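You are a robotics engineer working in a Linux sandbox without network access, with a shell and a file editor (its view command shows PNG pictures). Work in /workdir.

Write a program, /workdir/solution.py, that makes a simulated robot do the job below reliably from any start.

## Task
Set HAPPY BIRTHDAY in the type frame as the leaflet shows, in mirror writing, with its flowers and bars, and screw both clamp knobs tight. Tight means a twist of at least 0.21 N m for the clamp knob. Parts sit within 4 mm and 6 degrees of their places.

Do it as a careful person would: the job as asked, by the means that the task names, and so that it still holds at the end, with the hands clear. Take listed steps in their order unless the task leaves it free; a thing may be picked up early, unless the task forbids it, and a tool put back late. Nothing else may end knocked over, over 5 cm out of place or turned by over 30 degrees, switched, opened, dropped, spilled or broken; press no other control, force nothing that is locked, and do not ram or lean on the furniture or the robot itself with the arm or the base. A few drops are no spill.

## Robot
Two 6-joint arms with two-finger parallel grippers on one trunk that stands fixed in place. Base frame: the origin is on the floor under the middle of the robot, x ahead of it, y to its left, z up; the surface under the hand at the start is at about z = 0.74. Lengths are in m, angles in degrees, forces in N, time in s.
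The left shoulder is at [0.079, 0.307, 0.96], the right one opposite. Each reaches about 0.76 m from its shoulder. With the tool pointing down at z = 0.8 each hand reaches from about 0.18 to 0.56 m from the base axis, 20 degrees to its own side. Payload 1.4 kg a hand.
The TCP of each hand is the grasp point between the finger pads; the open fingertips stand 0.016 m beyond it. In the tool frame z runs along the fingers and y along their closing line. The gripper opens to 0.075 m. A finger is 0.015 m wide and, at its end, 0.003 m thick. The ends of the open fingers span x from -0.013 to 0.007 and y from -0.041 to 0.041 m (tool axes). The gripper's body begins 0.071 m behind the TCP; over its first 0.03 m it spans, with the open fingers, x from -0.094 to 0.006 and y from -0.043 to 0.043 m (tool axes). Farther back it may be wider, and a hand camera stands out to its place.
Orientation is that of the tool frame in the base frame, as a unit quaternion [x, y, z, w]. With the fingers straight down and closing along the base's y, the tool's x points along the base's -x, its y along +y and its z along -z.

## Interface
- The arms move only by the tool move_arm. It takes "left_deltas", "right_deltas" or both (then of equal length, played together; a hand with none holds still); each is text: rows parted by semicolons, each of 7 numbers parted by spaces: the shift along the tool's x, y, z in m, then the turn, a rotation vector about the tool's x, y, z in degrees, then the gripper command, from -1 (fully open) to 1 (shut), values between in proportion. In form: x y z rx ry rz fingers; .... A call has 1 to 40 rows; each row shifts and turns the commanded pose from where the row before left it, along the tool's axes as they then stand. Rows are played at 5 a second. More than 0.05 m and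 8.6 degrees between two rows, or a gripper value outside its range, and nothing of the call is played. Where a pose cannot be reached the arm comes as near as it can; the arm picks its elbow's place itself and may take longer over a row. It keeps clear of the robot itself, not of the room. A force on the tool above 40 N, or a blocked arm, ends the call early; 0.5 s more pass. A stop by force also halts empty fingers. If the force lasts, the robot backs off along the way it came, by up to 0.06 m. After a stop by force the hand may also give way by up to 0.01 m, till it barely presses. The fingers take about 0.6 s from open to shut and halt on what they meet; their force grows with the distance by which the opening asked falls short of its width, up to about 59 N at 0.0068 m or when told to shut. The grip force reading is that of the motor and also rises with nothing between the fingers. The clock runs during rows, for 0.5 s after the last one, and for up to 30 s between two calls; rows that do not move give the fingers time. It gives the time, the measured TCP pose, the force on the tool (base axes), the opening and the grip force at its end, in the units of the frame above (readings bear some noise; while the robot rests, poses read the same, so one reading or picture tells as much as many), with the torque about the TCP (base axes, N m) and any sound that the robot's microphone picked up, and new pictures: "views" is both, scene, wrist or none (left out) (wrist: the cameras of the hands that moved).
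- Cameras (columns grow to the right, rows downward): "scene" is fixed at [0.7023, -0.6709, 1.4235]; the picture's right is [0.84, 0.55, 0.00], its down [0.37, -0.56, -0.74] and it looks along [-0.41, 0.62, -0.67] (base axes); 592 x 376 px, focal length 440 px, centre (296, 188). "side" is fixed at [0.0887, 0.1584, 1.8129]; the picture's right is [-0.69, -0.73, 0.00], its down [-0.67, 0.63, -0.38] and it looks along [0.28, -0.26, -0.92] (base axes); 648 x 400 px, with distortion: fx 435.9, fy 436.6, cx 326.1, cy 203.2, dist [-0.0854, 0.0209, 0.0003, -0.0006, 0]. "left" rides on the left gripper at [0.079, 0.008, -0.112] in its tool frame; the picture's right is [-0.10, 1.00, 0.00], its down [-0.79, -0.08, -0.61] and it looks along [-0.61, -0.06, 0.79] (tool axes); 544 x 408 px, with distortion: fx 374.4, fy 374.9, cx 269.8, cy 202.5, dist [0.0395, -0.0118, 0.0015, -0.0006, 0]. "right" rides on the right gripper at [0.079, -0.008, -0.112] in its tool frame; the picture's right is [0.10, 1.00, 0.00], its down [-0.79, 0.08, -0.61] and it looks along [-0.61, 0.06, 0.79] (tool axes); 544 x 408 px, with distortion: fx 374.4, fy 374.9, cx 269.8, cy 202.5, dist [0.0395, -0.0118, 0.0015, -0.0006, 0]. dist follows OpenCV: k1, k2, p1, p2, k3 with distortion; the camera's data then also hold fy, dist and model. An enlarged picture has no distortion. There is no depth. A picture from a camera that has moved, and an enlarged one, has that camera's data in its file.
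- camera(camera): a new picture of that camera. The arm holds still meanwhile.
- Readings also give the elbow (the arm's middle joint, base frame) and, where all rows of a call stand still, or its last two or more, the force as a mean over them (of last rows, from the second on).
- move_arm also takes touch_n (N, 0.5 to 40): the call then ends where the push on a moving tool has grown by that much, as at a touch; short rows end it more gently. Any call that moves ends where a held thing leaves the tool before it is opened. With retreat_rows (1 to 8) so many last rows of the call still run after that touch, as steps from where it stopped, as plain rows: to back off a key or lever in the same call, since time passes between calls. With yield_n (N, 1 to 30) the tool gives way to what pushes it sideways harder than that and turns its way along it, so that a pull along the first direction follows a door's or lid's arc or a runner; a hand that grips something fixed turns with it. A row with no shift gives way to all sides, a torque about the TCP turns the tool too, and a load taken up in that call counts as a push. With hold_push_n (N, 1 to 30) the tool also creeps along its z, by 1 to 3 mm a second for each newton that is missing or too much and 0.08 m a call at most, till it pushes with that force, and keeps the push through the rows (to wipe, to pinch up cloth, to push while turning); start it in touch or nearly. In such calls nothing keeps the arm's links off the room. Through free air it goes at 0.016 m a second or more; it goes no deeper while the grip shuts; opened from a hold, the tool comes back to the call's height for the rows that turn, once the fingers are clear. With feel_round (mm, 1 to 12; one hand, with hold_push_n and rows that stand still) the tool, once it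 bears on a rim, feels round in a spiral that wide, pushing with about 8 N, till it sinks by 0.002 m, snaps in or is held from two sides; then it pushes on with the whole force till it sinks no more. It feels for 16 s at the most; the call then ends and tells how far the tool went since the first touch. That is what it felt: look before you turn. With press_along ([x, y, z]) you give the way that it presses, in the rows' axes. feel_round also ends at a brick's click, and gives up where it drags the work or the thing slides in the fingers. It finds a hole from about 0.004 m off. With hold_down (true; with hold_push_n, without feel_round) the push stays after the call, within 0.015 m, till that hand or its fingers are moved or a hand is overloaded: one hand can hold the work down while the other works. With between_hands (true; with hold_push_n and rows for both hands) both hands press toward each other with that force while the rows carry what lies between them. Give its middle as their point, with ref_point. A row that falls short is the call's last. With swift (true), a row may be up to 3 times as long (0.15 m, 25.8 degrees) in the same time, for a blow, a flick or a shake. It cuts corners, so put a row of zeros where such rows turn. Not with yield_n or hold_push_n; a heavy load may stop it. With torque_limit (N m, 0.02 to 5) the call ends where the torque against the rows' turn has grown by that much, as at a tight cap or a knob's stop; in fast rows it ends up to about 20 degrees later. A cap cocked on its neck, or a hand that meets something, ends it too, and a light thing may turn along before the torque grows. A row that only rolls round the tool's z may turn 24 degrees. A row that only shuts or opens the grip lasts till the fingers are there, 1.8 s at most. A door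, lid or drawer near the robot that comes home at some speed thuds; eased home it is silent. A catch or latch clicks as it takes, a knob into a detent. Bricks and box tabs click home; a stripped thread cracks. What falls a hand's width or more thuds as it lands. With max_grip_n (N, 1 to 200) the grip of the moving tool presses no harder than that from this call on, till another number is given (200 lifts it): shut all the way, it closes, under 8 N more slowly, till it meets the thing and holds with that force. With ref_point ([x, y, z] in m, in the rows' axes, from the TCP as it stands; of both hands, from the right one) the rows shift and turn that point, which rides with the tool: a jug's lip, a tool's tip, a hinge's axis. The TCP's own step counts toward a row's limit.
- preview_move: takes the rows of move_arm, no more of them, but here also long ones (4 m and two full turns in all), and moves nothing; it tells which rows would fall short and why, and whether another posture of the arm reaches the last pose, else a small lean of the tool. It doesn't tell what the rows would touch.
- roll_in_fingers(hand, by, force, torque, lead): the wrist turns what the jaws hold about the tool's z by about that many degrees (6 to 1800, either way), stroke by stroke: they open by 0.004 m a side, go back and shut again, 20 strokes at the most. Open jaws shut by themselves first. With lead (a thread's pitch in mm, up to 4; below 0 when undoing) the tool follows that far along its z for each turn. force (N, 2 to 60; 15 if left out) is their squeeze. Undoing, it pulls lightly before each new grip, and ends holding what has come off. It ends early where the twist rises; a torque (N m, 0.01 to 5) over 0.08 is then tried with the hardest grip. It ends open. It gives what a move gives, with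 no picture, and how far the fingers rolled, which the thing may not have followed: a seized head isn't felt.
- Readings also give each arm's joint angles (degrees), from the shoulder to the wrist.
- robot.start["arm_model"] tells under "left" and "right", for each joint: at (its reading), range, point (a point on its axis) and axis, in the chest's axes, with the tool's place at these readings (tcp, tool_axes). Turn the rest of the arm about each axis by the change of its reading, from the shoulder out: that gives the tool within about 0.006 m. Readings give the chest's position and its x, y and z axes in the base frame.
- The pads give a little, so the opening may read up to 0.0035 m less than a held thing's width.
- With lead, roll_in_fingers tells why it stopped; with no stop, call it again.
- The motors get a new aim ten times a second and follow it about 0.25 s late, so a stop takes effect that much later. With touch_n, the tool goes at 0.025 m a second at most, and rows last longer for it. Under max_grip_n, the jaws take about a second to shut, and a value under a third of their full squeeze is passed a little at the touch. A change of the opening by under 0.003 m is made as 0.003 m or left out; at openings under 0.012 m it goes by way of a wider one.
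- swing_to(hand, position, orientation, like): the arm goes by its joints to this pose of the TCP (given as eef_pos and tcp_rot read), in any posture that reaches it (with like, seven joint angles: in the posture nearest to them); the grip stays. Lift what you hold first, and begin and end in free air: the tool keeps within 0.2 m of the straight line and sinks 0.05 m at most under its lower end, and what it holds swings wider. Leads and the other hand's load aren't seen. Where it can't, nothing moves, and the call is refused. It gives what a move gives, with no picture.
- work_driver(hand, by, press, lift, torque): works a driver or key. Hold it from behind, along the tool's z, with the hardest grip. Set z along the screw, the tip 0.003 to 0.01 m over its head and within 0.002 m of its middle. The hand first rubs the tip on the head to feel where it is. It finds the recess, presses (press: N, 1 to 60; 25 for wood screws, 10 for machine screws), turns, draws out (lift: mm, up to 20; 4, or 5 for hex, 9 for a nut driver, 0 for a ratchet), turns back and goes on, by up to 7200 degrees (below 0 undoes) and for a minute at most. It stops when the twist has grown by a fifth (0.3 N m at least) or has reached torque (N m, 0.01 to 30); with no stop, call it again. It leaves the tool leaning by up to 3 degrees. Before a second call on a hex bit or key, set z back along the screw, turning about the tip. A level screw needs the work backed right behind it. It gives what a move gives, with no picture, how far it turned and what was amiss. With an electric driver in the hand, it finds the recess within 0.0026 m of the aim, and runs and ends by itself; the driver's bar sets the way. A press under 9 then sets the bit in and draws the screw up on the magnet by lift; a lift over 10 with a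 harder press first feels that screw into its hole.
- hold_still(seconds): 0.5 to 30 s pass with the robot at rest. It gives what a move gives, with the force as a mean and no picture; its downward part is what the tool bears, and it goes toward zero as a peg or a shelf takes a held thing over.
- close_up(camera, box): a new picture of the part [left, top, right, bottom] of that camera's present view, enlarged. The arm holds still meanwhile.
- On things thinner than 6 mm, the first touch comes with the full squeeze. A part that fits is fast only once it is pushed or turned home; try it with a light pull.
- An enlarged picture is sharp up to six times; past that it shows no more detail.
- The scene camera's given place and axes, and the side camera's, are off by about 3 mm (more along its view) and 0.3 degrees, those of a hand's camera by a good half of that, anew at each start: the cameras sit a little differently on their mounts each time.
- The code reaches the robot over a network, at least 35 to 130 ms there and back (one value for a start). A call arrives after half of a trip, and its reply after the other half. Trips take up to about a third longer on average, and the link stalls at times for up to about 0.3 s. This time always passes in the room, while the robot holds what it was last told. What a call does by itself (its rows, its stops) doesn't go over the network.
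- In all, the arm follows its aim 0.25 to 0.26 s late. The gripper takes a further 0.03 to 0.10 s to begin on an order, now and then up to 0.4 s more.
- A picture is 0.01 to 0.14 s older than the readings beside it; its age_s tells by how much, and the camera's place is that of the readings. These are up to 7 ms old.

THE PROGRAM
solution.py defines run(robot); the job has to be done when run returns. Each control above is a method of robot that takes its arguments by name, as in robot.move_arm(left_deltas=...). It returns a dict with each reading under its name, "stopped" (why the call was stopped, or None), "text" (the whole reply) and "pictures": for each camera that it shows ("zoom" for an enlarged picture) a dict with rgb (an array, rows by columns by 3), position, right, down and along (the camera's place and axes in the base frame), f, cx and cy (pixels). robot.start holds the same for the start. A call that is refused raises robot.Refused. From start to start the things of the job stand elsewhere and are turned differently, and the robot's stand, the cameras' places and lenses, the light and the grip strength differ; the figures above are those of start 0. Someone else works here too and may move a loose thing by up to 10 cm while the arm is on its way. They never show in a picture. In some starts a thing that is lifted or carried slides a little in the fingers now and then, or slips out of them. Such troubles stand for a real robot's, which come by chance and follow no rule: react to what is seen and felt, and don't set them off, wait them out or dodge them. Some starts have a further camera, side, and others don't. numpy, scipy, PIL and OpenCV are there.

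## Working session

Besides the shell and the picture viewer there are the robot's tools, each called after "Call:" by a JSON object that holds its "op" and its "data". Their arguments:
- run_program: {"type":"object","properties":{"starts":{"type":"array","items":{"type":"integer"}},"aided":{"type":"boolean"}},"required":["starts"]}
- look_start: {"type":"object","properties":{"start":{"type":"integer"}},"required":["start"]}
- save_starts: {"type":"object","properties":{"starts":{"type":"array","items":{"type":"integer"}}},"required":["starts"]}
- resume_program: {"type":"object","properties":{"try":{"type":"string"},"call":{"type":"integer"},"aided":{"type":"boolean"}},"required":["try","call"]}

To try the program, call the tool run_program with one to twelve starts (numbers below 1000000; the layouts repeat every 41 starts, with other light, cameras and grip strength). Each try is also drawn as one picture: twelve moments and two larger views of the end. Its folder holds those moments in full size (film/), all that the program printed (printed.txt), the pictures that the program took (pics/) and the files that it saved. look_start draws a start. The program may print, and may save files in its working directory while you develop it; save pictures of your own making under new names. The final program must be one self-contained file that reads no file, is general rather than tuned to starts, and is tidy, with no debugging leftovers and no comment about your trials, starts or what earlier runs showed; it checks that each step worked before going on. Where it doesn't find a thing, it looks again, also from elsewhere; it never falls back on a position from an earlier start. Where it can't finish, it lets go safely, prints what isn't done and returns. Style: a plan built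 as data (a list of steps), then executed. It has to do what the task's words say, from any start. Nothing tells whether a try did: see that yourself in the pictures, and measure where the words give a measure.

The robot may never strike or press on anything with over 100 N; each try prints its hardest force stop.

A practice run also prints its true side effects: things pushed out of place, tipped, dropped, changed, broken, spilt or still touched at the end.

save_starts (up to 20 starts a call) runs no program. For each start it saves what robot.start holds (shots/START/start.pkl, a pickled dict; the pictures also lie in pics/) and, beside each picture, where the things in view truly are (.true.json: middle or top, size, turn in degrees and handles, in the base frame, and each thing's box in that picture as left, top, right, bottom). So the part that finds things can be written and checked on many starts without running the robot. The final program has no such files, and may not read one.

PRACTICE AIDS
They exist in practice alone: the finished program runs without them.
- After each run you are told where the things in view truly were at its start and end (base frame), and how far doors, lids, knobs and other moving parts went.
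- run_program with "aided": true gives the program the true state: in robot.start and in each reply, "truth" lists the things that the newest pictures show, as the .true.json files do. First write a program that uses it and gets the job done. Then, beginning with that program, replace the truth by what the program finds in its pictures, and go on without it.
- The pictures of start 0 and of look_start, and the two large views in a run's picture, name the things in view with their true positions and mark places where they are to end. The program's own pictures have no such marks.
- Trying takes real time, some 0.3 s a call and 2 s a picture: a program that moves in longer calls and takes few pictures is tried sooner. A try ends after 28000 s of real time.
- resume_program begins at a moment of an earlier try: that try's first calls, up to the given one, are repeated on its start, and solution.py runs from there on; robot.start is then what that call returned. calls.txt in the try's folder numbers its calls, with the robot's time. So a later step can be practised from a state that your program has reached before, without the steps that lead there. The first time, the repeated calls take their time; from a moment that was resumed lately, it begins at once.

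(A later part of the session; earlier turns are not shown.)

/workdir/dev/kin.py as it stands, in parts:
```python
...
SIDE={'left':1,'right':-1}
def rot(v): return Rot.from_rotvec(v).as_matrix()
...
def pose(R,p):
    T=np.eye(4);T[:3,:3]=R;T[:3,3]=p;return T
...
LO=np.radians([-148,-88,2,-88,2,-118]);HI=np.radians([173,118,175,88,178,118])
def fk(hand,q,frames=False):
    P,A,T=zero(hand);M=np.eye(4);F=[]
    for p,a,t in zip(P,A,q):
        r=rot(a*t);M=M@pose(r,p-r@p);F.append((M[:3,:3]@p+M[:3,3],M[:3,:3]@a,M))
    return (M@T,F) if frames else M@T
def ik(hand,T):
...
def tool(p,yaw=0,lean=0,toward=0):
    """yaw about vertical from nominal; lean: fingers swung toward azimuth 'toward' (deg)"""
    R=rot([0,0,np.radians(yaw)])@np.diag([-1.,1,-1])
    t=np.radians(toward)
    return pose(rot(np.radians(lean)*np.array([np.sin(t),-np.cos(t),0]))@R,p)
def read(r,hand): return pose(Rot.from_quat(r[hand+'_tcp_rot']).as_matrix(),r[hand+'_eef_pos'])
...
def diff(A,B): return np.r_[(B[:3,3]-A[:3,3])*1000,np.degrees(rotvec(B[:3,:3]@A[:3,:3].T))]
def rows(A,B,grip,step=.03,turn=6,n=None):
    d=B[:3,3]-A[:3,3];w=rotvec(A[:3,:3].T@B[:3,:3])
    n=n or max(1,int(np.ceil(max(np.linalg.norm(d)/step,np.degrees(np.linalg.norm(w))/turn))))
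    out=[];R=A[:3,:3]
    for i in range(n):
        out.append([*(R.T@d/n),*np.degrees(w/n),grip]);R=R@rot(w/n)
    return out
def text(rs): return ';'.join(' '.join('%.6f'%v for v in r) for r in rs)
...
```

```bash
cd /workdir; cat > tmp/t7.py <<'EOF'
import sys,numpy as np
sys.path.insert(0,'dev')
from kin import *
def ok(h,T,m=.002,mj=2):
    q,s=ik(h,T);return s>m and (q>LO+np.radians(mj)).all() and (q<HI-np.radians(mj)).all()
def camz(T): return (T[:3,:3]@[.085,0,-.12])[2]+T[2,3]-.74
def G(p,yaw,lean,tilt=0):
    R=rot([0,0,np.radians(yaw)])@np.diag([-1.,1,-1])@rot([np.radians(tilt),0,0])@rot([0,np.radians(lean),0]);return pose(R,p)
# lean>0: fingers swing toward tool x (camera rises)
for name,yaws in (('closing along x',(90,-90)),('closing along y',(0,))):
 for tilt in (0,8,15):
  print(name,'tilt',tilt,' right arm; cols y=-.12..+.06')
  for x in np.arange(.48,.66,.02):
    s='%.2f '%x
    for y in np.arange(-.12,.061,.03):
        for yaw in yaws:
            c=[l for l in sorted(range(-50,61,2),key=abs) for t in (tilt,-tilt) if ok('right',G([x,y,.766],yaw,l,t)) and camz(G([x,y,.766],yaw,l,t))>.04]
            s+='%4s'%(c[0] if c else '.')
        s+=' |'
    print(s)
print('max r vs closing-axis angle from tangential (deg), by allowed tilt')
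for tilt in (0,10,20,30):
  s=''
  for yaw in range(-180,180,15):
    best=(0,0)
    for l in range(-60,61,4):
      for t in (tilt,-tilt):
        for r in np.arange(.74,max(best[0],.5),-.005):
            T=G([.06+r,-.3,.757],yaw,l,t)
            if camz(T)>.04 and ok('right',T): best=(r,l);break
    s+='%d:%.3f(%d) '%(yaw,*best)
  print(tilt,s)
EOF
python3 tmp/t7.py
```

```text
closing along x tilt 0  right arm; cols y=-.12..+.06
0.48    0   0 |   0   0 |   0   0 |   0  10 |  -6   . | -12   . | -20   . |
0.50    0   0 |   0   0 |   0   0 |  -4   6 | -12  22 | -18   . | -26   . |
0.52    0   0 |   0   0 |  -6   0 | -12   2 | -18  14 | -26   . | -32   . |
0.54    0   0 |  -6   0 | -14   0 | -20   0 | -26  10 | -34   . | -40   . |
0.56  -12   0 | -18   0 | -24   4 | -30  10 | -36  18 | -42  24 | -48   . |
0.58  -26   6 | -32  12 | -36  20 | -42  26 | -48  32 |   .  40 |   .   . |
0.60    .   . |   .   . |   .  58 |   .  58 |   .   . |   .   . |   .   . |
0.62    .   . |   .   . |   .   . |   .   . |   .   . |   .   . |   .   . |
0.64    .   . |   .   . |   .   . |   .   . |   .   . |   .   . |   .   . |
0.66    .   . |   .   . |   .   . |   .   . |   .   . |   .   . |   .   . |
closing along x tilt 8  right arm; cols y=-.12..+.06
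0.48    0   0 |   0   0 |   0   0 |   0   4 |   0  26 |  -2   . | -10   . |
0.50    0   0 |   0   0 |   0   0 |   0   0 |  -2  16 |  -8   . | -16   . |
0.52    0   0 |   0   0 |   0   0 |   0   4 |  -6  12 | -14   . | -20   . |
0.54    0   0 |   0   0 |   0   0 |  -6   2 | -14  12 | -20   . | -28   . |
0.56    0   0 |   0   0 |  -8   0 | -14   0 | -22   8 | -28  24 | -36   . |
0.58   -2   0 | -10   0 | -16   0 | -24   4 | -30  12 | -38  20 | -44   . |
0.60  -14   0 | -22   2 | -28  10 | -34  18 | -42  26 | -48  36 |   .   . |
0.62  -32  16 | -38  28 | -44   . |   .   . |   .   . |   .   . |   .   . |
0.64    .   . |   .   . |   .   . |   .   . |   .   . |   .   . |   .   . |
0.66    .   . |   .   . |   .   . |   .   . |   .   . |   .   . |   .   . |
closing along x tilt 15  right arm; cols y=-.12..+.06
0.48    0   0 |   0   0 |   0   0 |   0   2 |   0  14 |   0   . |  -4   . |
0.50    0   0 |   0   0 |   0   0 |   0  10 |   0  16 |   0   . |  -8   . |
0.52    0   0 |   0   0 |   0   0 |   0   6 |   0  16 |  -6   . | -12   . |
0.54    0   0 |   0   0 |   0   0 |   0   2 |  -4  12 | -12  30 | -18   . |
0.56    0   0 |   0   0 |   0   0 |  -4   0 | -10   8 | -18  22 | -24   . |
0.58    0   0 |   0   0 |  -4   0 | -10   0 | -18   6 | -24  16 | -32   . |
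0.60    0   0 |  -6   0 | -12   0 | -20   0 | -26   6 | -34  16 | -42  34 |
0.62   -8   0 | -16   0 | -22   2 | -30  12 | -38  22 | -46  36 |   .   . |
0.64  -24   4 | -30  14 | -38   . | -46   . |   .   . |   .   . |   .   . |
0.66    .   . |   .   . |   .   . |   .   . |   .   . |   .   . |   .   . |
closing along y tilt 0  right arm; cols y=-.12..+.06
0.48    0 |   0 |   0 |  -2 |  -6 | -12 | -18 |
0.50    0 |   0 |  -4 |  -8 | -12 | -16 | -22 |
0.52   -2 |  -4 |  -8 | -12 | -16 | -22 | -28 |
0.54   -6 | -10 | -12 | -16 | -20 | -26 | -32 |
0.56  -12 | -14 | -18 | -22 | -26 | -30 | -36 |
0.58  -16 | -18 | -22 | -26 | -30 | -36 | -40 |
0.60  -20 | -24 | -26 | -30 | -34 | -40 | -46 |
0.62  -26 | -28 | -32 | -36 | -40 | -44 |   . |
0.64  -30 | -32 | -36 | -40 | -44 |   . |   . |
0.66  -34 | -38 | -42 | -46 |   . |   . |   . |
closing along y tilt 8  right arm; cols y=-.12..+.06
0.48    0 |   0 |   0 |   0 |  -2 |  -6 | -12 |
0.50    0 |   0 |   0 |  -2 |  -6 | -10 | -16 |
0.52    0 |  -2 |  -4 |  -8 | -12 | -16 | -20 |
0.54   -4 |  -6 |  -8 | -12 | -16 | -20 | -26 |
0.56   -8 | -10 | -14 | -16 | -20 | -26 | -30 |
0.58  -14 | -16 | -18 | -22 | -26 | -30 | -36 |
0.60  -18 | -20 | -24 | -26 | -30 | -34 | -40 |
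0.62  -22 | -26 | -28 | -32 | -36 | -40 | -46 |
0.64  -28 | -30 | -32 | -36 | -40 | -46 |   . |
0.66  -32 | -34 | -38 | -42 | -46 |   . |   . |
closing along y tilt 15  right arm; cols y=-.12..+.06
0.48    0 |   0 |   0 |   0 |   0 |  -2 |  -6 |
0.50    0 |   0 |   0 |   0 |  -2 |  -6 | -10 |
0.52    0 |   0 |  -2 |  -4 |  -8 | -12 | -16 |
0.54   -2 |  -4 |  -6 |  -8 | -12 | -16 | -20 |
0.56   -6 |  -8 | -10 | -14 | -16 | -20 | -26 |
0.58  -12 | -14 | -16 | -18 | -22 | -26 | -30 |
0.60  -16 | -18 | -20 | -24 | -26 | -30 | -36 |
0.62  -20 | -22 | -26 | -28 | -32 | -36 | -40 |
0.64  -26 | -28 | -30 | -32 | -36 | -42 | -46 |
0.66  -30 | -32 | -36 | -38 | -42 | -48 |   . |
max r vs closing-axis angle from tangential (deg), by allowed tilt
0 -180:0.000(0) -165:0.000(0) -150:0.000(0) -135:0.000(0) -120:0.615(56) -105:0.550(44) -90:0.530(0) -75:0.555(-40) -60:0.595(-44) -45:0.625(-44) -30:0.650(-44) -15:0.665(-44) 0:0.665(-44) 15:0.665(-44) 30:0.650(-44) 45:0.625(-44) 60:0.595(-44) 75:0.555(-40) 90:0.530(0) 105:0.550(44) 120:0.615(56) 135:0.000(0) 150:0.000(0) 165:0.000(0) 
10 -180:0.000(0) -165:0.000(0) -150:0.000(0) -135:0.000(0) -120:0.635(56) -105:0.590(28) -90:0.575(-8) -75:0.595(-36) -60:0.630(-44) -45:0.655(-44) -30:0.665(-44) -15:0.670(-44) 0:0.665(-44) 15:0.670(-44) 30:0.665(-44) 45:0.655(-44) 60:0.630(-44) 75:0.595(-36) 90:0.575(-8) 105:0.590(28) 120:0.635(56) 135:0.000(0) 150:0.000(0) 165:0.000(0) 
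20 -180:0.000(0) -165:0.000(0) -150:0.000(0) -135:0.000(0) -120:0.660(44) -105:0.625(24) -90:0.615(-4) -75:0.630(-28) -60:0.660(-44) -45:0.680(-44) -30:0.685(-44) -15:0.680(-44) 0:0.665(-44) 15:0.680(-44) 30:0.685(-44) 45:0.680(-44) 60:0.660(-44) 75:0.630(-28) 90:0.615(-4) 105:0.625(24) 120:0.660(44) 135:0.000(0) 150:0.000(0) 165:0.000(0) 
30 -180:0.000(0) -165:0.000(0) -150:0.000(0) -135:0.000(0) -120:0.685(36) -105:0.660(20) -90:0.655(-8) -75:0.665(-24) -60:0.690(-44) -45:0.700(-44) -30:0.700(-44) -15:0.685(-44) 0:0.665(-44) 15:0.685(-44) 30:0.700(-44) 45:0.700(-44) 60:0.690(-44) 75:0.665(-24) 90:0.655(-8) 105:0.660(20) 120:0.685(36) 135:0.000(0) 150:0.000(0) 165:0.000(0) 
```

```bash
cd /workdir; cat > dev/e4.py <<'EOF'
import os, time, pickle
def run(robot):
    C={h:read(robot.start,h) for h in SIDE}
    log=[]
    def qread(r,h): return ik(h,read(r,h))[0]
    def goq(h,q,n=1,hold=0,tag=None,**kw):
        q0=ik(h,C[h])[0];rs=[];A=C[h]
        for i in range(n):
            P=fk(h,q0+(q-q0)*(i+1)/n);rs+=rows(A,P,-1,.045,8);A=P
        r=robot.move_arm(**{h+'_deltas':text(rs+[[0]*6+[-1]]*hold)},**kw);C[h]=A
        log.append(dict(h=h,q=q,r=r,tag=tag,n=n))
        return r
    def swing(h,T):
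        r=robot.swing_to(hand=h,position=T[:3,3].tolist(),orientation=Rot.from_matrix(T[:3,:3]).as_quat().tolist());C[h]=T
        print('swing',diff(T,read(r,h)),r['clock']);return r
    swing('left',tool([.25,.5,.96]))
    h='right'
    for T in (tool([.40,-.02,.83],90),tool([.53,-.04,.83],90,25,90),tool([.25,-.3,.83],0)):
        r=swing(h,T);q0=ik(h,T)[0];print(np.degrees(q0))
        for a in (3,-3,3,0,1,1.3,1.6,1.9,2.2,2.5,2.8,2.5,2,1.5,1,.7,.4,.1,-.2,-.5,-.8,-1.1):
            q=q0+np.radians(a)*np.array([1,1,-1,1,1,1]);p=qread(r,h);r=goq(h,q,2 if abs(a)==3 else 1)
            print('%4.1f'%a,'e',np.degrees(q-qread(r,h)).round(2),'mv',np.degrees(qread(r,h)-p).round(2),r[h+'_contact_force'],r[h+'_ft_torque'])
        for amp in ([2.5,-2,1.6,-1.3,1.1,-.9,.7,-.5,.3,0],):
            rs=[];A=C[h]
            for a in amp:
                P=fk(h,q0+np.radians(a)*np.array([.4,1,1,1,1,1]));rs+=rows(A,P,-1,.049,8.5,1)+[[0]*6+[-1]]*0;A=P
            try:
                r=robot.move_arm(**{h+'_deltas':text(rs)});C[h]=A
                print('dither',np.degrees(q0-qread(r,h)).round(2),diff(T,read(r,h)))
            except robot.Refused as e: print(e)
    pickle.dump(log,open('log.pkl','wb'))
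EOF
cat dev/kin.py | sed '/^if __name__/,$d' > solution.py; cat dev/e4.py >> solution.py
```

```text
(no output)
```

Call:
{"op": "run_program", "data": {"starts": [0,1]}}

```text
start 0: the program ran to its end; ended at 60 s after 73 calls; force stops 0; side effects: none; picture: runs/007_start0/film.png
truly, at the start (base frame, m): flower type block middle [0.366, -0.27, 0.752], turned 138.0 degrees; letter h type block middle [0.481, -0.194, 0.752], turned 160.0 degrees; letter a type block middle [0.508, 0.114, 0.752], turned -83.0 degrees; letter p type block middle [0.243, -0.402, 0.752], turned -32.0 degrees; letter p type block middle [0.561, -0.317, 0.752], turned -135.0 degrees; letter y type block middle [0.298, 0.448, 0.752], turned 130.0 degrees; flower type block middle [0.3, -0.166, 0.752], turned 49.0 degrees; letter b type block middle [0.348, 0.222, 0.752], turned -44.0 degrees; letter i type block middle [0.492, -0.008, 0.752], turned -1.0 degrees; letter r type block middle [0.232, -0.007, 0.752], turned 32.0 degrees; letter t type block middle [0.173, -0.117, 0.752], turned -76.0 degrees; letter h type block middle [0.372, 0.129, 0.752], turned 95.0 degrees; letter d type block middle [0.291, -0.255, 0.752], turned -22.0 degrees; letter a type block middle [0.42, 0.377, 0.752], turned -107.0 degrees; letter y type block middle [0.525, -0.133, 0.752], turned 178.0 degrees; spacing bar middle [0.222, 0.146, 0.747], turned -128.0 degrees
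truly, at the end (base frame, m): flower type block middle [0.366, -0.27, 0.752], turned 138.0 degrees; letter h type block middle [0.481, -0.194, 0.752], turned 160.0 degrees; letter a type block middle [0.508, 0.114, 0.752], turned -83.0 degrees; letter p type block middle [0.243, -0.402, 0.752], turned -32.0 degrees; letter p type block middle [0.561, -0.317, 0.752], turned -135.0 degrees; letter y type block middle [0.298, 0.448, 0.752], turned 130.0 degrees; flower type block middle [0.3, -0.166, 0.752], turned 49.0 degrees; letter b type block middle [0.348, 0.222, 0.752], turned -44.0 degrees; letter i type block middle [0.492, -0.008, 0.752], turned -1.0 degrees; letter r type block middle [0.232, -0.007, 0.752], turned 32.0 degrees; letter t type block middle [0.173, -0.117, 0.752], turned -76.0 degrees; letter h type block middle [0.372, 0.129, 0.752], turned 95.0 degrees; letter d type block middle [0.291, -0.255, 0.752], turned -22.0 degrees; letter a type block middle [0.42, 0.377, 0.752], turned -107.0 degrees; letter y type block middle [0.525, -0.133, 0.752], turned 178.0 degrees; spacing bar middle [0.222, 0.146, 0.747], turned -128.0 degrees
89  1.46  1.23  1.46] mv [ 5.51  4.53 -4.63  3.41  3.67  3.34] [-1.3, -0.1, -0.4] [0.06, -0.03, 0.02]
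 0.0 e [-0.69 -0.89  0.46 -0.84 -1.13 -1.05] mv [-1.97 -1.46  1.66 -0.7  -0.64 -0.49] [2.8, 0.1, 0.3] [-0.02, 0.05, -0.07]
 1.0 e [ 0.3   0.04 -0.52  0.32  0.1   0.18] mv [ 0.    0.07 -0.03 -0.17 -0.23 -0.23] [-1.7, -0.4, 0.2] [0.0, -0.01, -0.01]
 1.3 e [ 0.31  0.39 -0.74  0.48  0.29  0.41] mv [ 0.29 -0.05 -0.08  0.14  0.11  0.07] [-2.0, -0.6, -0.6] [0.04, -0.02, 0.02]
 1.6 e [ 0.61  0.71 -1.03  0.76  0.59  0.71] mv [ 0.   -0.02 -0.01  0.03  0.    0.  ] [-1.8, -0.3, -0.9] [0.01, -0.03, 0.03]
 1.9 e [ 0.36  0.71 -0.6   0.51  0.67  0.92] mv [ 0.55  0.3  -0.73  0.55  0.22  0.1 ] [-1.9, -0.8, 0.3] [0.09, -0.05, 0.02]
 2.2 e [ 0.12  0.85 -0.91  0.71  0.53  0.44] mv [0.54 0.16 0.01 0.09 0.44 0.78] [-2.4, -0.4, 0.7] [0.04, -0.05, 0.02]
 2.5 e [ 0.06  0.71 -0.59  0.48  0.51  0.72] mv [ 0.36  0.44 -0.62  0.54  0.33  0.02] [-3.1, -1.1, -0.2] [0.02, -0.06, -0.01]
 2.8 e [ 0.21  0.66 -0.66  0.53  0.6   0.62] mv [ 0.15  0.35 -0.23  0.25  0.21  0.39] [-2.3, -1.8, -0.3] [0.08, -0.01, 0.04]
 2.5 e [ 0.12  0.42 -0.37  0.18  0.3   0.3 ] mv [-0.21 -0.06  0.01  0.05  0.    0.02] [-1.0, -0.3, -1.1] [0.02, -0.02, 0.02]
 2.0 e [-0.41 -0.03  0.11 -0.23 -0.21 -0.22] mv [ 0.02 -0.05  0.03 -0.09  0.    0.02] [1.6, 0.4, -0.9] [0.0, 0.01, -0.01]
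 1.5 e [-0.61 -0.7   0.66 -0.6  -0.6  -0.65] mv [-0.29  0.17 -0.05 -0.13 -0.11 -0.07] [2.0, 0.1, 0.4] [-0.05, 0.02, -0.01]
 1.0 e [-0.5  -0.92  0.69 -0.77 -0.66 -0.88] mv [-0.61 -0.28  0.47 -0.33 -0.44 -0.27] [1.7, 0.9, -0.7] [-0.04, 0.02, -0.05]
 0.7 e [-0.38 -1.    0.58 -0.63 -0.64 -0.74] mv [-0.42 -0.22  0.41 -0.44 -0.32 -0.43] [2.5, 0.5, -0.5] [-0.05, 0.06, -0.05]
 0.4 e [-0.33 -0.92  0.68 -0.63 -0.73 -0.57] mv [-0.35 -0.37  0.2  -0.3  -0.21 -0.47] [2.2, 1.1, 0.0] [-0.03, 0.03, -0.02]
 0.1 e [-0.23 -0.9   0.82 -0.63 -0.7  -0.58] mv [-0.4  -0.33  0.16 -0.3  -0.33 -0.3 ] [2.0, 0.4, -1.3] [0.0, 0.01, -0.07]
-0.2 e [-0.42 -0.68  0.5  -0.48 -0.77 -0.76] mv [-0.11 -0.51  0.62 -0.45 -0.23 -0.11] [2.9, 0.5, -0.4] [-0.05, 0.03, -0.05]
-0.5 e [-0.2  -1.03  0.7  -0.52 -0.62 -0.54] mv [-0.52  0.04  0.1  -0.26 -0.45 -0.52] [1.4, 0.7, 0.4] [-0.02, 0.05, -0.02]
-0.8 e [-0.06 -0.9   0.39 -0.41 -0.57 -0.63] mv [-0.44 -0.42  0.61 -0.41 -0.34 -0.21] [2.0, 0.5, -0.5] [-0.06, 0.04, -0.03]
-1.1 e [-0.26 -0.72  0.4  -0.44 -0.64 -0.72] mv [-0.1  -0.48  0.3  -0.27 -0.23 -0.21] [2.3, 0.7, -0.3] [-0.02, 0.06, -0.02]
row 1 steps farther than a row can; nothing moved

start 1: the program ran to its end; ended at 64 s after 73 calls; force stops 0; side effects: none; picture: runs/007_start1/film.png
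truly, at the start (base frame, m): flower type block middle [0.323, -0.156, 0.752], turned 144.0 degrees; letter h type block middle [0.318, -0.25, 0.752], turned 56.0 degrees; letter a type block middle [0.25, 0.402, 0.752], turned 66.0 degrees; letter p type block middle [0.49, -0.232, 0.752], turned -72.0 degrees; letter p type block middle [0.271, 0.031, 0.752], turned -172.0 degrees; letter y type block middle [0.484, 0.357, 0.752], turned -42.0 degrees; flower type block middle [0.29, 0.172, 0.752], turned -7.0 degrees; letter b type block middle [0.317, 0.332, 0.752], turned 125.0 degrees; letter i type block middle [0.349, -0.056, 0.752], turned -172.0 degrees; letter t type block middle [0.288, 0.092, 0.752], turned -17.0 degrees; letter h type block middle [0.241, 0.106, 0.752], turned 80.0 degrees; letter d type block middle [0.251, -0.259, 0.752], turned -66.0 degrees; letter a type block middle [0.302, 0.273, 0.752], turned -131.0 degrees; letter y type block middle [0.485, -0.133, 0.752], turned -29.0 degrees; spacing bar middle [0.561, 0.252, 0.747], turned 90.0 degrees; spacing bar middle [0.501, 0.497, 0.747], turned 173.0 degrees
truly, at the end (base frame, m): flower type block middle [0.323, -0.156, 0.752], turned 144.0 degrees; letter h type block middle [0.318, -0.25, 0.752], turned 56.0 degrees; letter a type block middle [0.25, 0.402, 0.752], turned 66.0 degrees; letter p type block middle [0.49, -0.232, 0.752], turned -72.0 degrees; letter p type block middle [0.271, 0.031, 0.752], turned -172.0 degrees; letter y type block middle [0.484, 0.357, 0.752], turned -42.0 degrees; flower type block middle [0.29, 0.172, 0.752], turned -7.0 degrees; letter b type block middle [0.317, 0.332, 0.752], turned 125.0 degrees; letter i type block middle [0.349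, -0.056, 0.752], turned -172.0 degrees; letter r type block middle [0.243, 0.527, 0.752], turned -114.0 degrees; letter t type block middle [0.288, 0.092, 0.752], turned -17.0 degrees; letter h type block middle [0.241, 0.106, 0.752], turned 80.0 degrees; letter d type block middle [0.251, -0.259, 0.752], turned -66.0 degrees; letter a type block middle [0.302, 0.273, 0.752], turned -131.0 degrees; letter y type block middle [0.485, -0.133, 0.752], turned -29.0 degrees; spacing bar middle [0.561, 0.252, 0.747], turned 90.0 degrees
94  1.23  1.23  1.41] mv [ 4.56  4.7  -4.4   3.48  3.45  3.3 ] [-3.0, -1.0, -0.1] [0.07, -0.03, 0.04]
 0.0 e [-0.04 -1.06  1.16 -1.13 -0.91 -0.4 ] mv [-2.09 -1.12  0.9  -0.64 -0.86 -1.19] [2.5, 0.2, 0.8] [-0.05, 0.06, -0.02]
 1.0 e [ 0.42 -0.06  0.01  0.12  0.2   0.76] mv [ 0.53  0.    0.14 -0.26 -0.12 -0.16] [0.6, -1.2, -1.6] [0.04, -0.03, 0.05]
 1.3 e [ 0.62  0.24 -0.28  0.42  0.51  0.85] mv [ 0.1   0.   -0.    0.   -0.    0.21] [-0.2, -0.8, -0.5] [0.03, -0.06, 0.02]
 1.6 e [ 0.32  0.7  -0.7   0.32  0.48  0.65] mv [ 0.61 -0.16  0.12  0.4   0.33  0.5 ] [-1.3, -0.8, -0.5] [0.05, -0.03, 0.02]
 1.9 e [ 0.26  0.79 -0.75  0.11  0.46  0.58] mv [ 0.36  0.21 -0.25  0.51  0.32  0.37] [-2.5, -1.1, -0.2] [0.05, 0.0, 0.01]
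 2.2 e [ 0.29  1.05 -0.96  0.22  0.65  0.61] mv [ 0.27  0.04 -0.09  0.18  0.1   0.28] [-2.8, -2.2, -1.0] [0.03, -0.03, 0.03]
 2.5 e [ 0.11  1.05 -0.97  0.28  0.52  0.53] mv [ 0.48  0.3  -0.29  0.24  0.44  0.37] [-2.5, -1.3, -0.3] [0.03, -0.02, 0.02]
 2.8 e [ 0.23  0.82 -0.79  0.14  0.51  0.3 ] mv [ 0.18  0.53 -0.48  0.44  0.31  0.53] [-2.8, -1.6, -0.6] [0.02, -0.01, 0.01]
 2.5 e [ 0.03  0.54 -0.48 -0.18  0.21 -0.02] mv [-0.09 -0.02 -0.01  0.03  0.    0.02] [-1.7, 0.5, 0.5] [0.02, -0.01, -0.02]
 2.0 e [-0.36  0.1  -0.04 -0.56 -0.3  -0.64] mv [-0.12 -0.06  0.06 -0.12  0.01  0.11] [-0.6, 0.0, -0.6] [0.01, 0.03, 0.01]
 1.5 e [-0.73 -0.3   0.32 -0.56 -0.71 -0.77] mv [-0.13 -0.1   0.13 -0.5  -0.09 -0.37] [0.4, 0.4, 0.6] [0.0, 0.0, -0.04]
 1.0 e [-0.33 -0.93  0.68 -0.51 -0.56 -0.69] mv [-0.9   0.14  0.14 -0.55 -0.66 -0.57] [1.1, 0.8, -0.2] [-0.02, 0.05, -0.04]
 0.7 e [-0.66 -1.19  0.94 -0.69 -0.75 -0.8 ] mv [ 0.04 -0.04  0.04 -0.12 -0.11 -0.19] [2.2, 0.7, -0.6] [-0.04, 0.02, -0.01]
 0.4 e [-0.45 -0.89  0.64 -0.51 -0.73 -0.81] mv [-0.51 -0.6   0.6  -0.47 -0.32 -0.29] [3.0, 1.6, -0.6] [-0.05, 0.04, -0.02]
 0.1 e [-0.14 -0.78  0.44 -0.48 -0.47 -0.25] mv [-0.62 -0.41  0.5  -0.34 -0.56 -0.85] [2.8, 0.9, -0.8] [-0.02, 0.04, -0.05]
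-0.2 e [-0.28 -0.75  0.42 -0.22 -0.54 -0.39] mv [-0.16 -0.34  0.32 -0.55 -0.23 -0.16] [2.6, 0.3, -0.5] [-0.06, 0.07, 0.01]
-0.5 e [-0.55 -0.82  0.64 -0.44 -0.84 -0.67] mv [-0.02 -0.23  0.08 -0.08  0.   -0.02] [2.3, 0.7, 0.3] [-0.06, 0.02, 0.0]
-0.8 e [-0.44 -0.54  0.37 -0.4  -0.8  -0.78] mv [-0.41 -0.58  0.57 -0.34 -0.34 -0.18] [2.0, 1.0, 0.4] [-0.03, 0.01, -0.01]
-1.1 e [-0.01 -0.91  0.61 -0.36 -0.41 -0.47] mv [-0.73  0.07  0.06 -0.34 -0.69 -0.62] [3.1, 1.1, 0.6] [-0.03, 0.04, -0.05]
row 1 steps farther than a row can; nothing moved
```

```bash
cd /workdir; ls -la . dev tmp runs; cat dev/kin.py
```

```text
.:
total 40
drwxr-xr-x  8 agent agent 4096 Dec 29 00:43 .
drwxr-xr-x 22 root  root  4096 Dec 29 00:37 ..
drwxr-xr-x  2 agent agent 4096 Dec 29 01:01 dev
drwxr-xr-x  2 agent agent 4096 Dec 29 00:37 pics
drwxr-xr-x  9 agent agent 4096 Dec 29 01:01 runs
drwxr-xr-x 22 agent agent 4096 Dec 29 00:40 shots
-rw-r--r--  1 agent agent 4451 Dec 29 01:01 solution.py
drwxr-xr-x  3 agent agent 4096 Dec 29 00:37 start0
drwxr-xr-x  2 agent agent 4096 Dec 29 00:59 tmp

dev:
total 52
drwxr-xr-x 2 agent agent 4096 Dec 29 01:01 .
drwxr-xr-x 8 agent agent 4096 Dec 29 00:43 ..
-rw-r--r-- 1 agent agent 1247 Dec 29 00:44 e1.py
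-rw-r--r-- 1 agent agent 2964 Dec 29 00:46 e2.py
-rw-r--r-- 1 agent agent 2355 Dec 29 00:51 e3.py
-rw-r--r-- 1 agent agent 1691 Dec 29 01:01 e4.py
-rw-r--r-- 1 agent agent 3147 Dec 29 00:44 kin.py
-rw-r--r-- 1 agent agent  833 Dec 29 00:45 mont.py
-rw-r--r-- 1 agent agent 1627 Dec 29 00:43 ortho.py
-rw-r--r-- 1 agent agent 4726 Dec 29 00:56 shapes.py
-rw-r--r-- 1 agent agent 5296 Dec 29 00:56 trk.py

runs:
total 36
drwxr-xr-x 9 agent agent 4096 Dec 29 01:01 .
drwxr-xr-x 8 agent agent 4096 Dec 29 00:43 ..
drwxr-xr-x 3 agent agent 4096 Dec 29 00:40 002_start1
drwxr-xr-x 4 agent agent 4096 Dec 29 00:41 003_start0
drwxr-xr-x 4 agent agent 4096 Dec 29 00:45 004_start0
drwxr-xr-x 4 agent agent 4096 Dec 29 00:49 005_start0
drwxr-xr-x 4 agent agent 4096 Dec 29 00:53 006_start0
drwxr-xr-x 4 agent agent 4096 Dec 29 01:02 007_start0
drwxr-xr-x 4 agent agent 4096 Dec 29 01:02 007_start1

tmp:
total 16112
drwxr-xr-x 2 agent agent    4096 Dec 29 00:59 .
drwxr-xr-x 8 agent agent    4096 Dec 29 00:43 ..
-rw-r--r-- 1 agent agent 1700230 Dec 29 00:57 a.png
-rw-r--r-- 1 agent agent 1704448 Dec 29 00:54 b.png
-rw-r--r-- 1 agent agent 2240969 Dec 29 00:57 ba_in.pkl
-rw-r--r-- 1 agent agent  256836 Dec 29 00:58 ba_state.pkl
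-rw-r--r-- 1 agent agent   53875 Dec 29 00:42 dist.png
-rw-r--r-- 1 agent agent 4164350 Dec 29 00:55 gl.pkl
-rw-r--r-- 1 agent agent    1037 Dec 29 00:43 k0.py
-rw-r--r-- 1 agent agent 3091275 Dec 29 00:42 m0.png
-rw-r--r-- 1 agent agent 3220443 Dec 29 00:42 m1.png
-rw-r--r-- 1 agent agent     881 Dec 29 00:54 t1.py
-rw-r--r-- 1 agent agent    1738 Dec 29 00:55 t2.py
-rw-r--r-- 1 agent agent     967 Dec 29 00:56 t3.py
-rw-r--r-- 1 agent agent    2686 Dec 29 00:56 t4.py
-rw-r--r-- 1 agent agent    2395 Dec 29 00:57 t5.py
-rw-r--r-- 1 agent agent    1952 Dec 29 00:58 t6.py
-rw-r--r-- 1 agent agent    1367 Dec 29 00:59 t7.py
-rw-r--r-- 1 agent agent    1373 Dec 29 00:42 truth.py
import numpy as np
from scipy.spatial.transform import Rotation as Rot
np.set_printoptions(precision=4,suppress=True,linewidth=200)
SIDE={'left':1,'right':-1}
def rot(v): return Rot.from_rotvec(v).as_matrix()
def rotvec(R): return Rot.from_matrix(R).as_rotvec()
def pose(R,p):
    T=np.eye(4);T[:3,:3]=R;T[:3,3]=p;return T
def inv(T): return pose(T[:3,:3].T,-T[:3,:3].T@T[:3,3])
def zero(hand):
    s=SIDE[hand]
    P=np.array([[.06,.3*s,.96],[.08,.3*s,.96],[.08,.3*s,.96+.264],[.02,.3*s,.96+.509],[.02,.3*s,.96+.583],[.02,.3*s,.96+.583]])
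    A=np.array([[0,0,-s],[0,1,0],[0,1,0],[0,1,0],[-s,0,0],[0,1,0]],float)
    T=pose(np.array([[1,0,0],[0,0,s],[0,-s,0]],float).T,[.064,.1337*s,.96+.583])
    return P,A,T
LO=np.radians([-148,-88,2,-88,2,-118]);HI=np.radians([173,118,175,88,178,118])
def fk(hand,q,frames=False):
    P,A,T=zero(hand);M=np.eye(4);F=[]
    for p,a,t in zip(P,A,q):
        r=rot(a*t);M=M@pose(r,p-r@p);F.append((M[:3,:3]@p+M[:3,3],M[:3,:3]@a,M))
    return (M@T,F) if frames else M@T
def ik(hand,T):
    s=SIDE[hand];x,z=T[:3,0],T[:3,2]
    W=T[:3,3]-.044*x-.1663*z-[.06,.3*s,.96]
    az=np.arctan2(W[1],W[0]);e=np.array([np.cos(az),np.sin(az),0]);n=np.array([-e[1],e[0],0])
    pitch=np.arctan2(z@e,z[2])%(2*np.pi)
    q6=np.arccos(np.clip(-s*(z@n),-1,1))
    r=W@e-.02-.074*np.sin(pitch);h=W[2]-.074*np.cos(pitch)
    l1,l2,b=.264,np.hypot(.245,.06),np.arctan2(.06,.245)
    c=(r*r+h*h-l1*l1-l2*l2)/(2*l1*l2)
    el=np.arccos(np.clip(c,-1,1))
    q2=np.arctan2(r,h)-np.arctan2(l2*np.sin(el),l1+l2*np.cos(el))
    q4=el+b;q5=pitch-q2-q4
    a=np.cos(pitch)*e-np.sin(pitch)*np.array([0,0,1])
    q7=-s*np.arctan2(np.cross(a,x)@z,a@x)
    return np.array([-s*az,q2,q4,q5,q6,q7]),l1+l2-np.hypot(r,h)
def tool(p,yaw=0,lean=0,toward=0):
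    """yaw about vertical from nominal; lean: fingers swung toward azimuth 'toward' (deg)"""
    R=rot([0,0,np.radians(yaw)])@np.diag([-1.,1,-1])
    t=np.radians(toward)
    return pose(rot(np.radians(lean)*np.array([np.sin(t),-np.cos(t),0]))@R,p)
def read(r,hand): return pose(Rot.from_quat(r[hand+'_tcp_rot']).as_matrix(),r[hand+'_eef_pos'])
def joints(r,hand): return np.radians(np.array(r[hand+'_joint angles'])[[0,1,3,4,5,6]])
def campose(p): return pose(np.array([p['right'],p['down'],p['along']]).T,p['position'])
def diff(A,B): return np.r_[(B[:3,3]-A[:3,3])*1000,np.degrees(rotvec(B[:3,:3]@A[:3,:3].T))]
def rows(A,B,grip,step=.03,turn=6,n=None):
    d=B[:3,3]-A[:3,3];w=rotvec(A[:3,:3].T@B[:3,:3])
    n=n or max(1,int(np.ceil(max(np.linalg.norm(d)/step,np.degrees(np.linalg.norm(w))/turn))))
    out=[];R=A[:3,:3]
    for i in range(n):
        out.append([*(R.T@d/n),*np.degrees(w/n),grip]);R=R@rot(w/n)
    return out
def text(rs): return ';'.join(' '.join('%.6f'%v for v in r) for r in rs)
if __name__=='__main__':
    import pickle
    for i in range(4):
        s=pickle.load(open(f'shots/{i}/start.pkl','rb'))
        for h in SIDE:
            q=joints(s,h);print(diff(fk(h,q),read(s,h)),np.degrees(ik(h,fk(h,q))[0]-q), (inv(read(s,h))@campose(s['pictures'][h]))[:3].ravel())
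    for h in SIDE:
        q=np.radians([10,40,60,30,60,50]);print(np.degrees(ik(h,fk(h,q))[0]))
```

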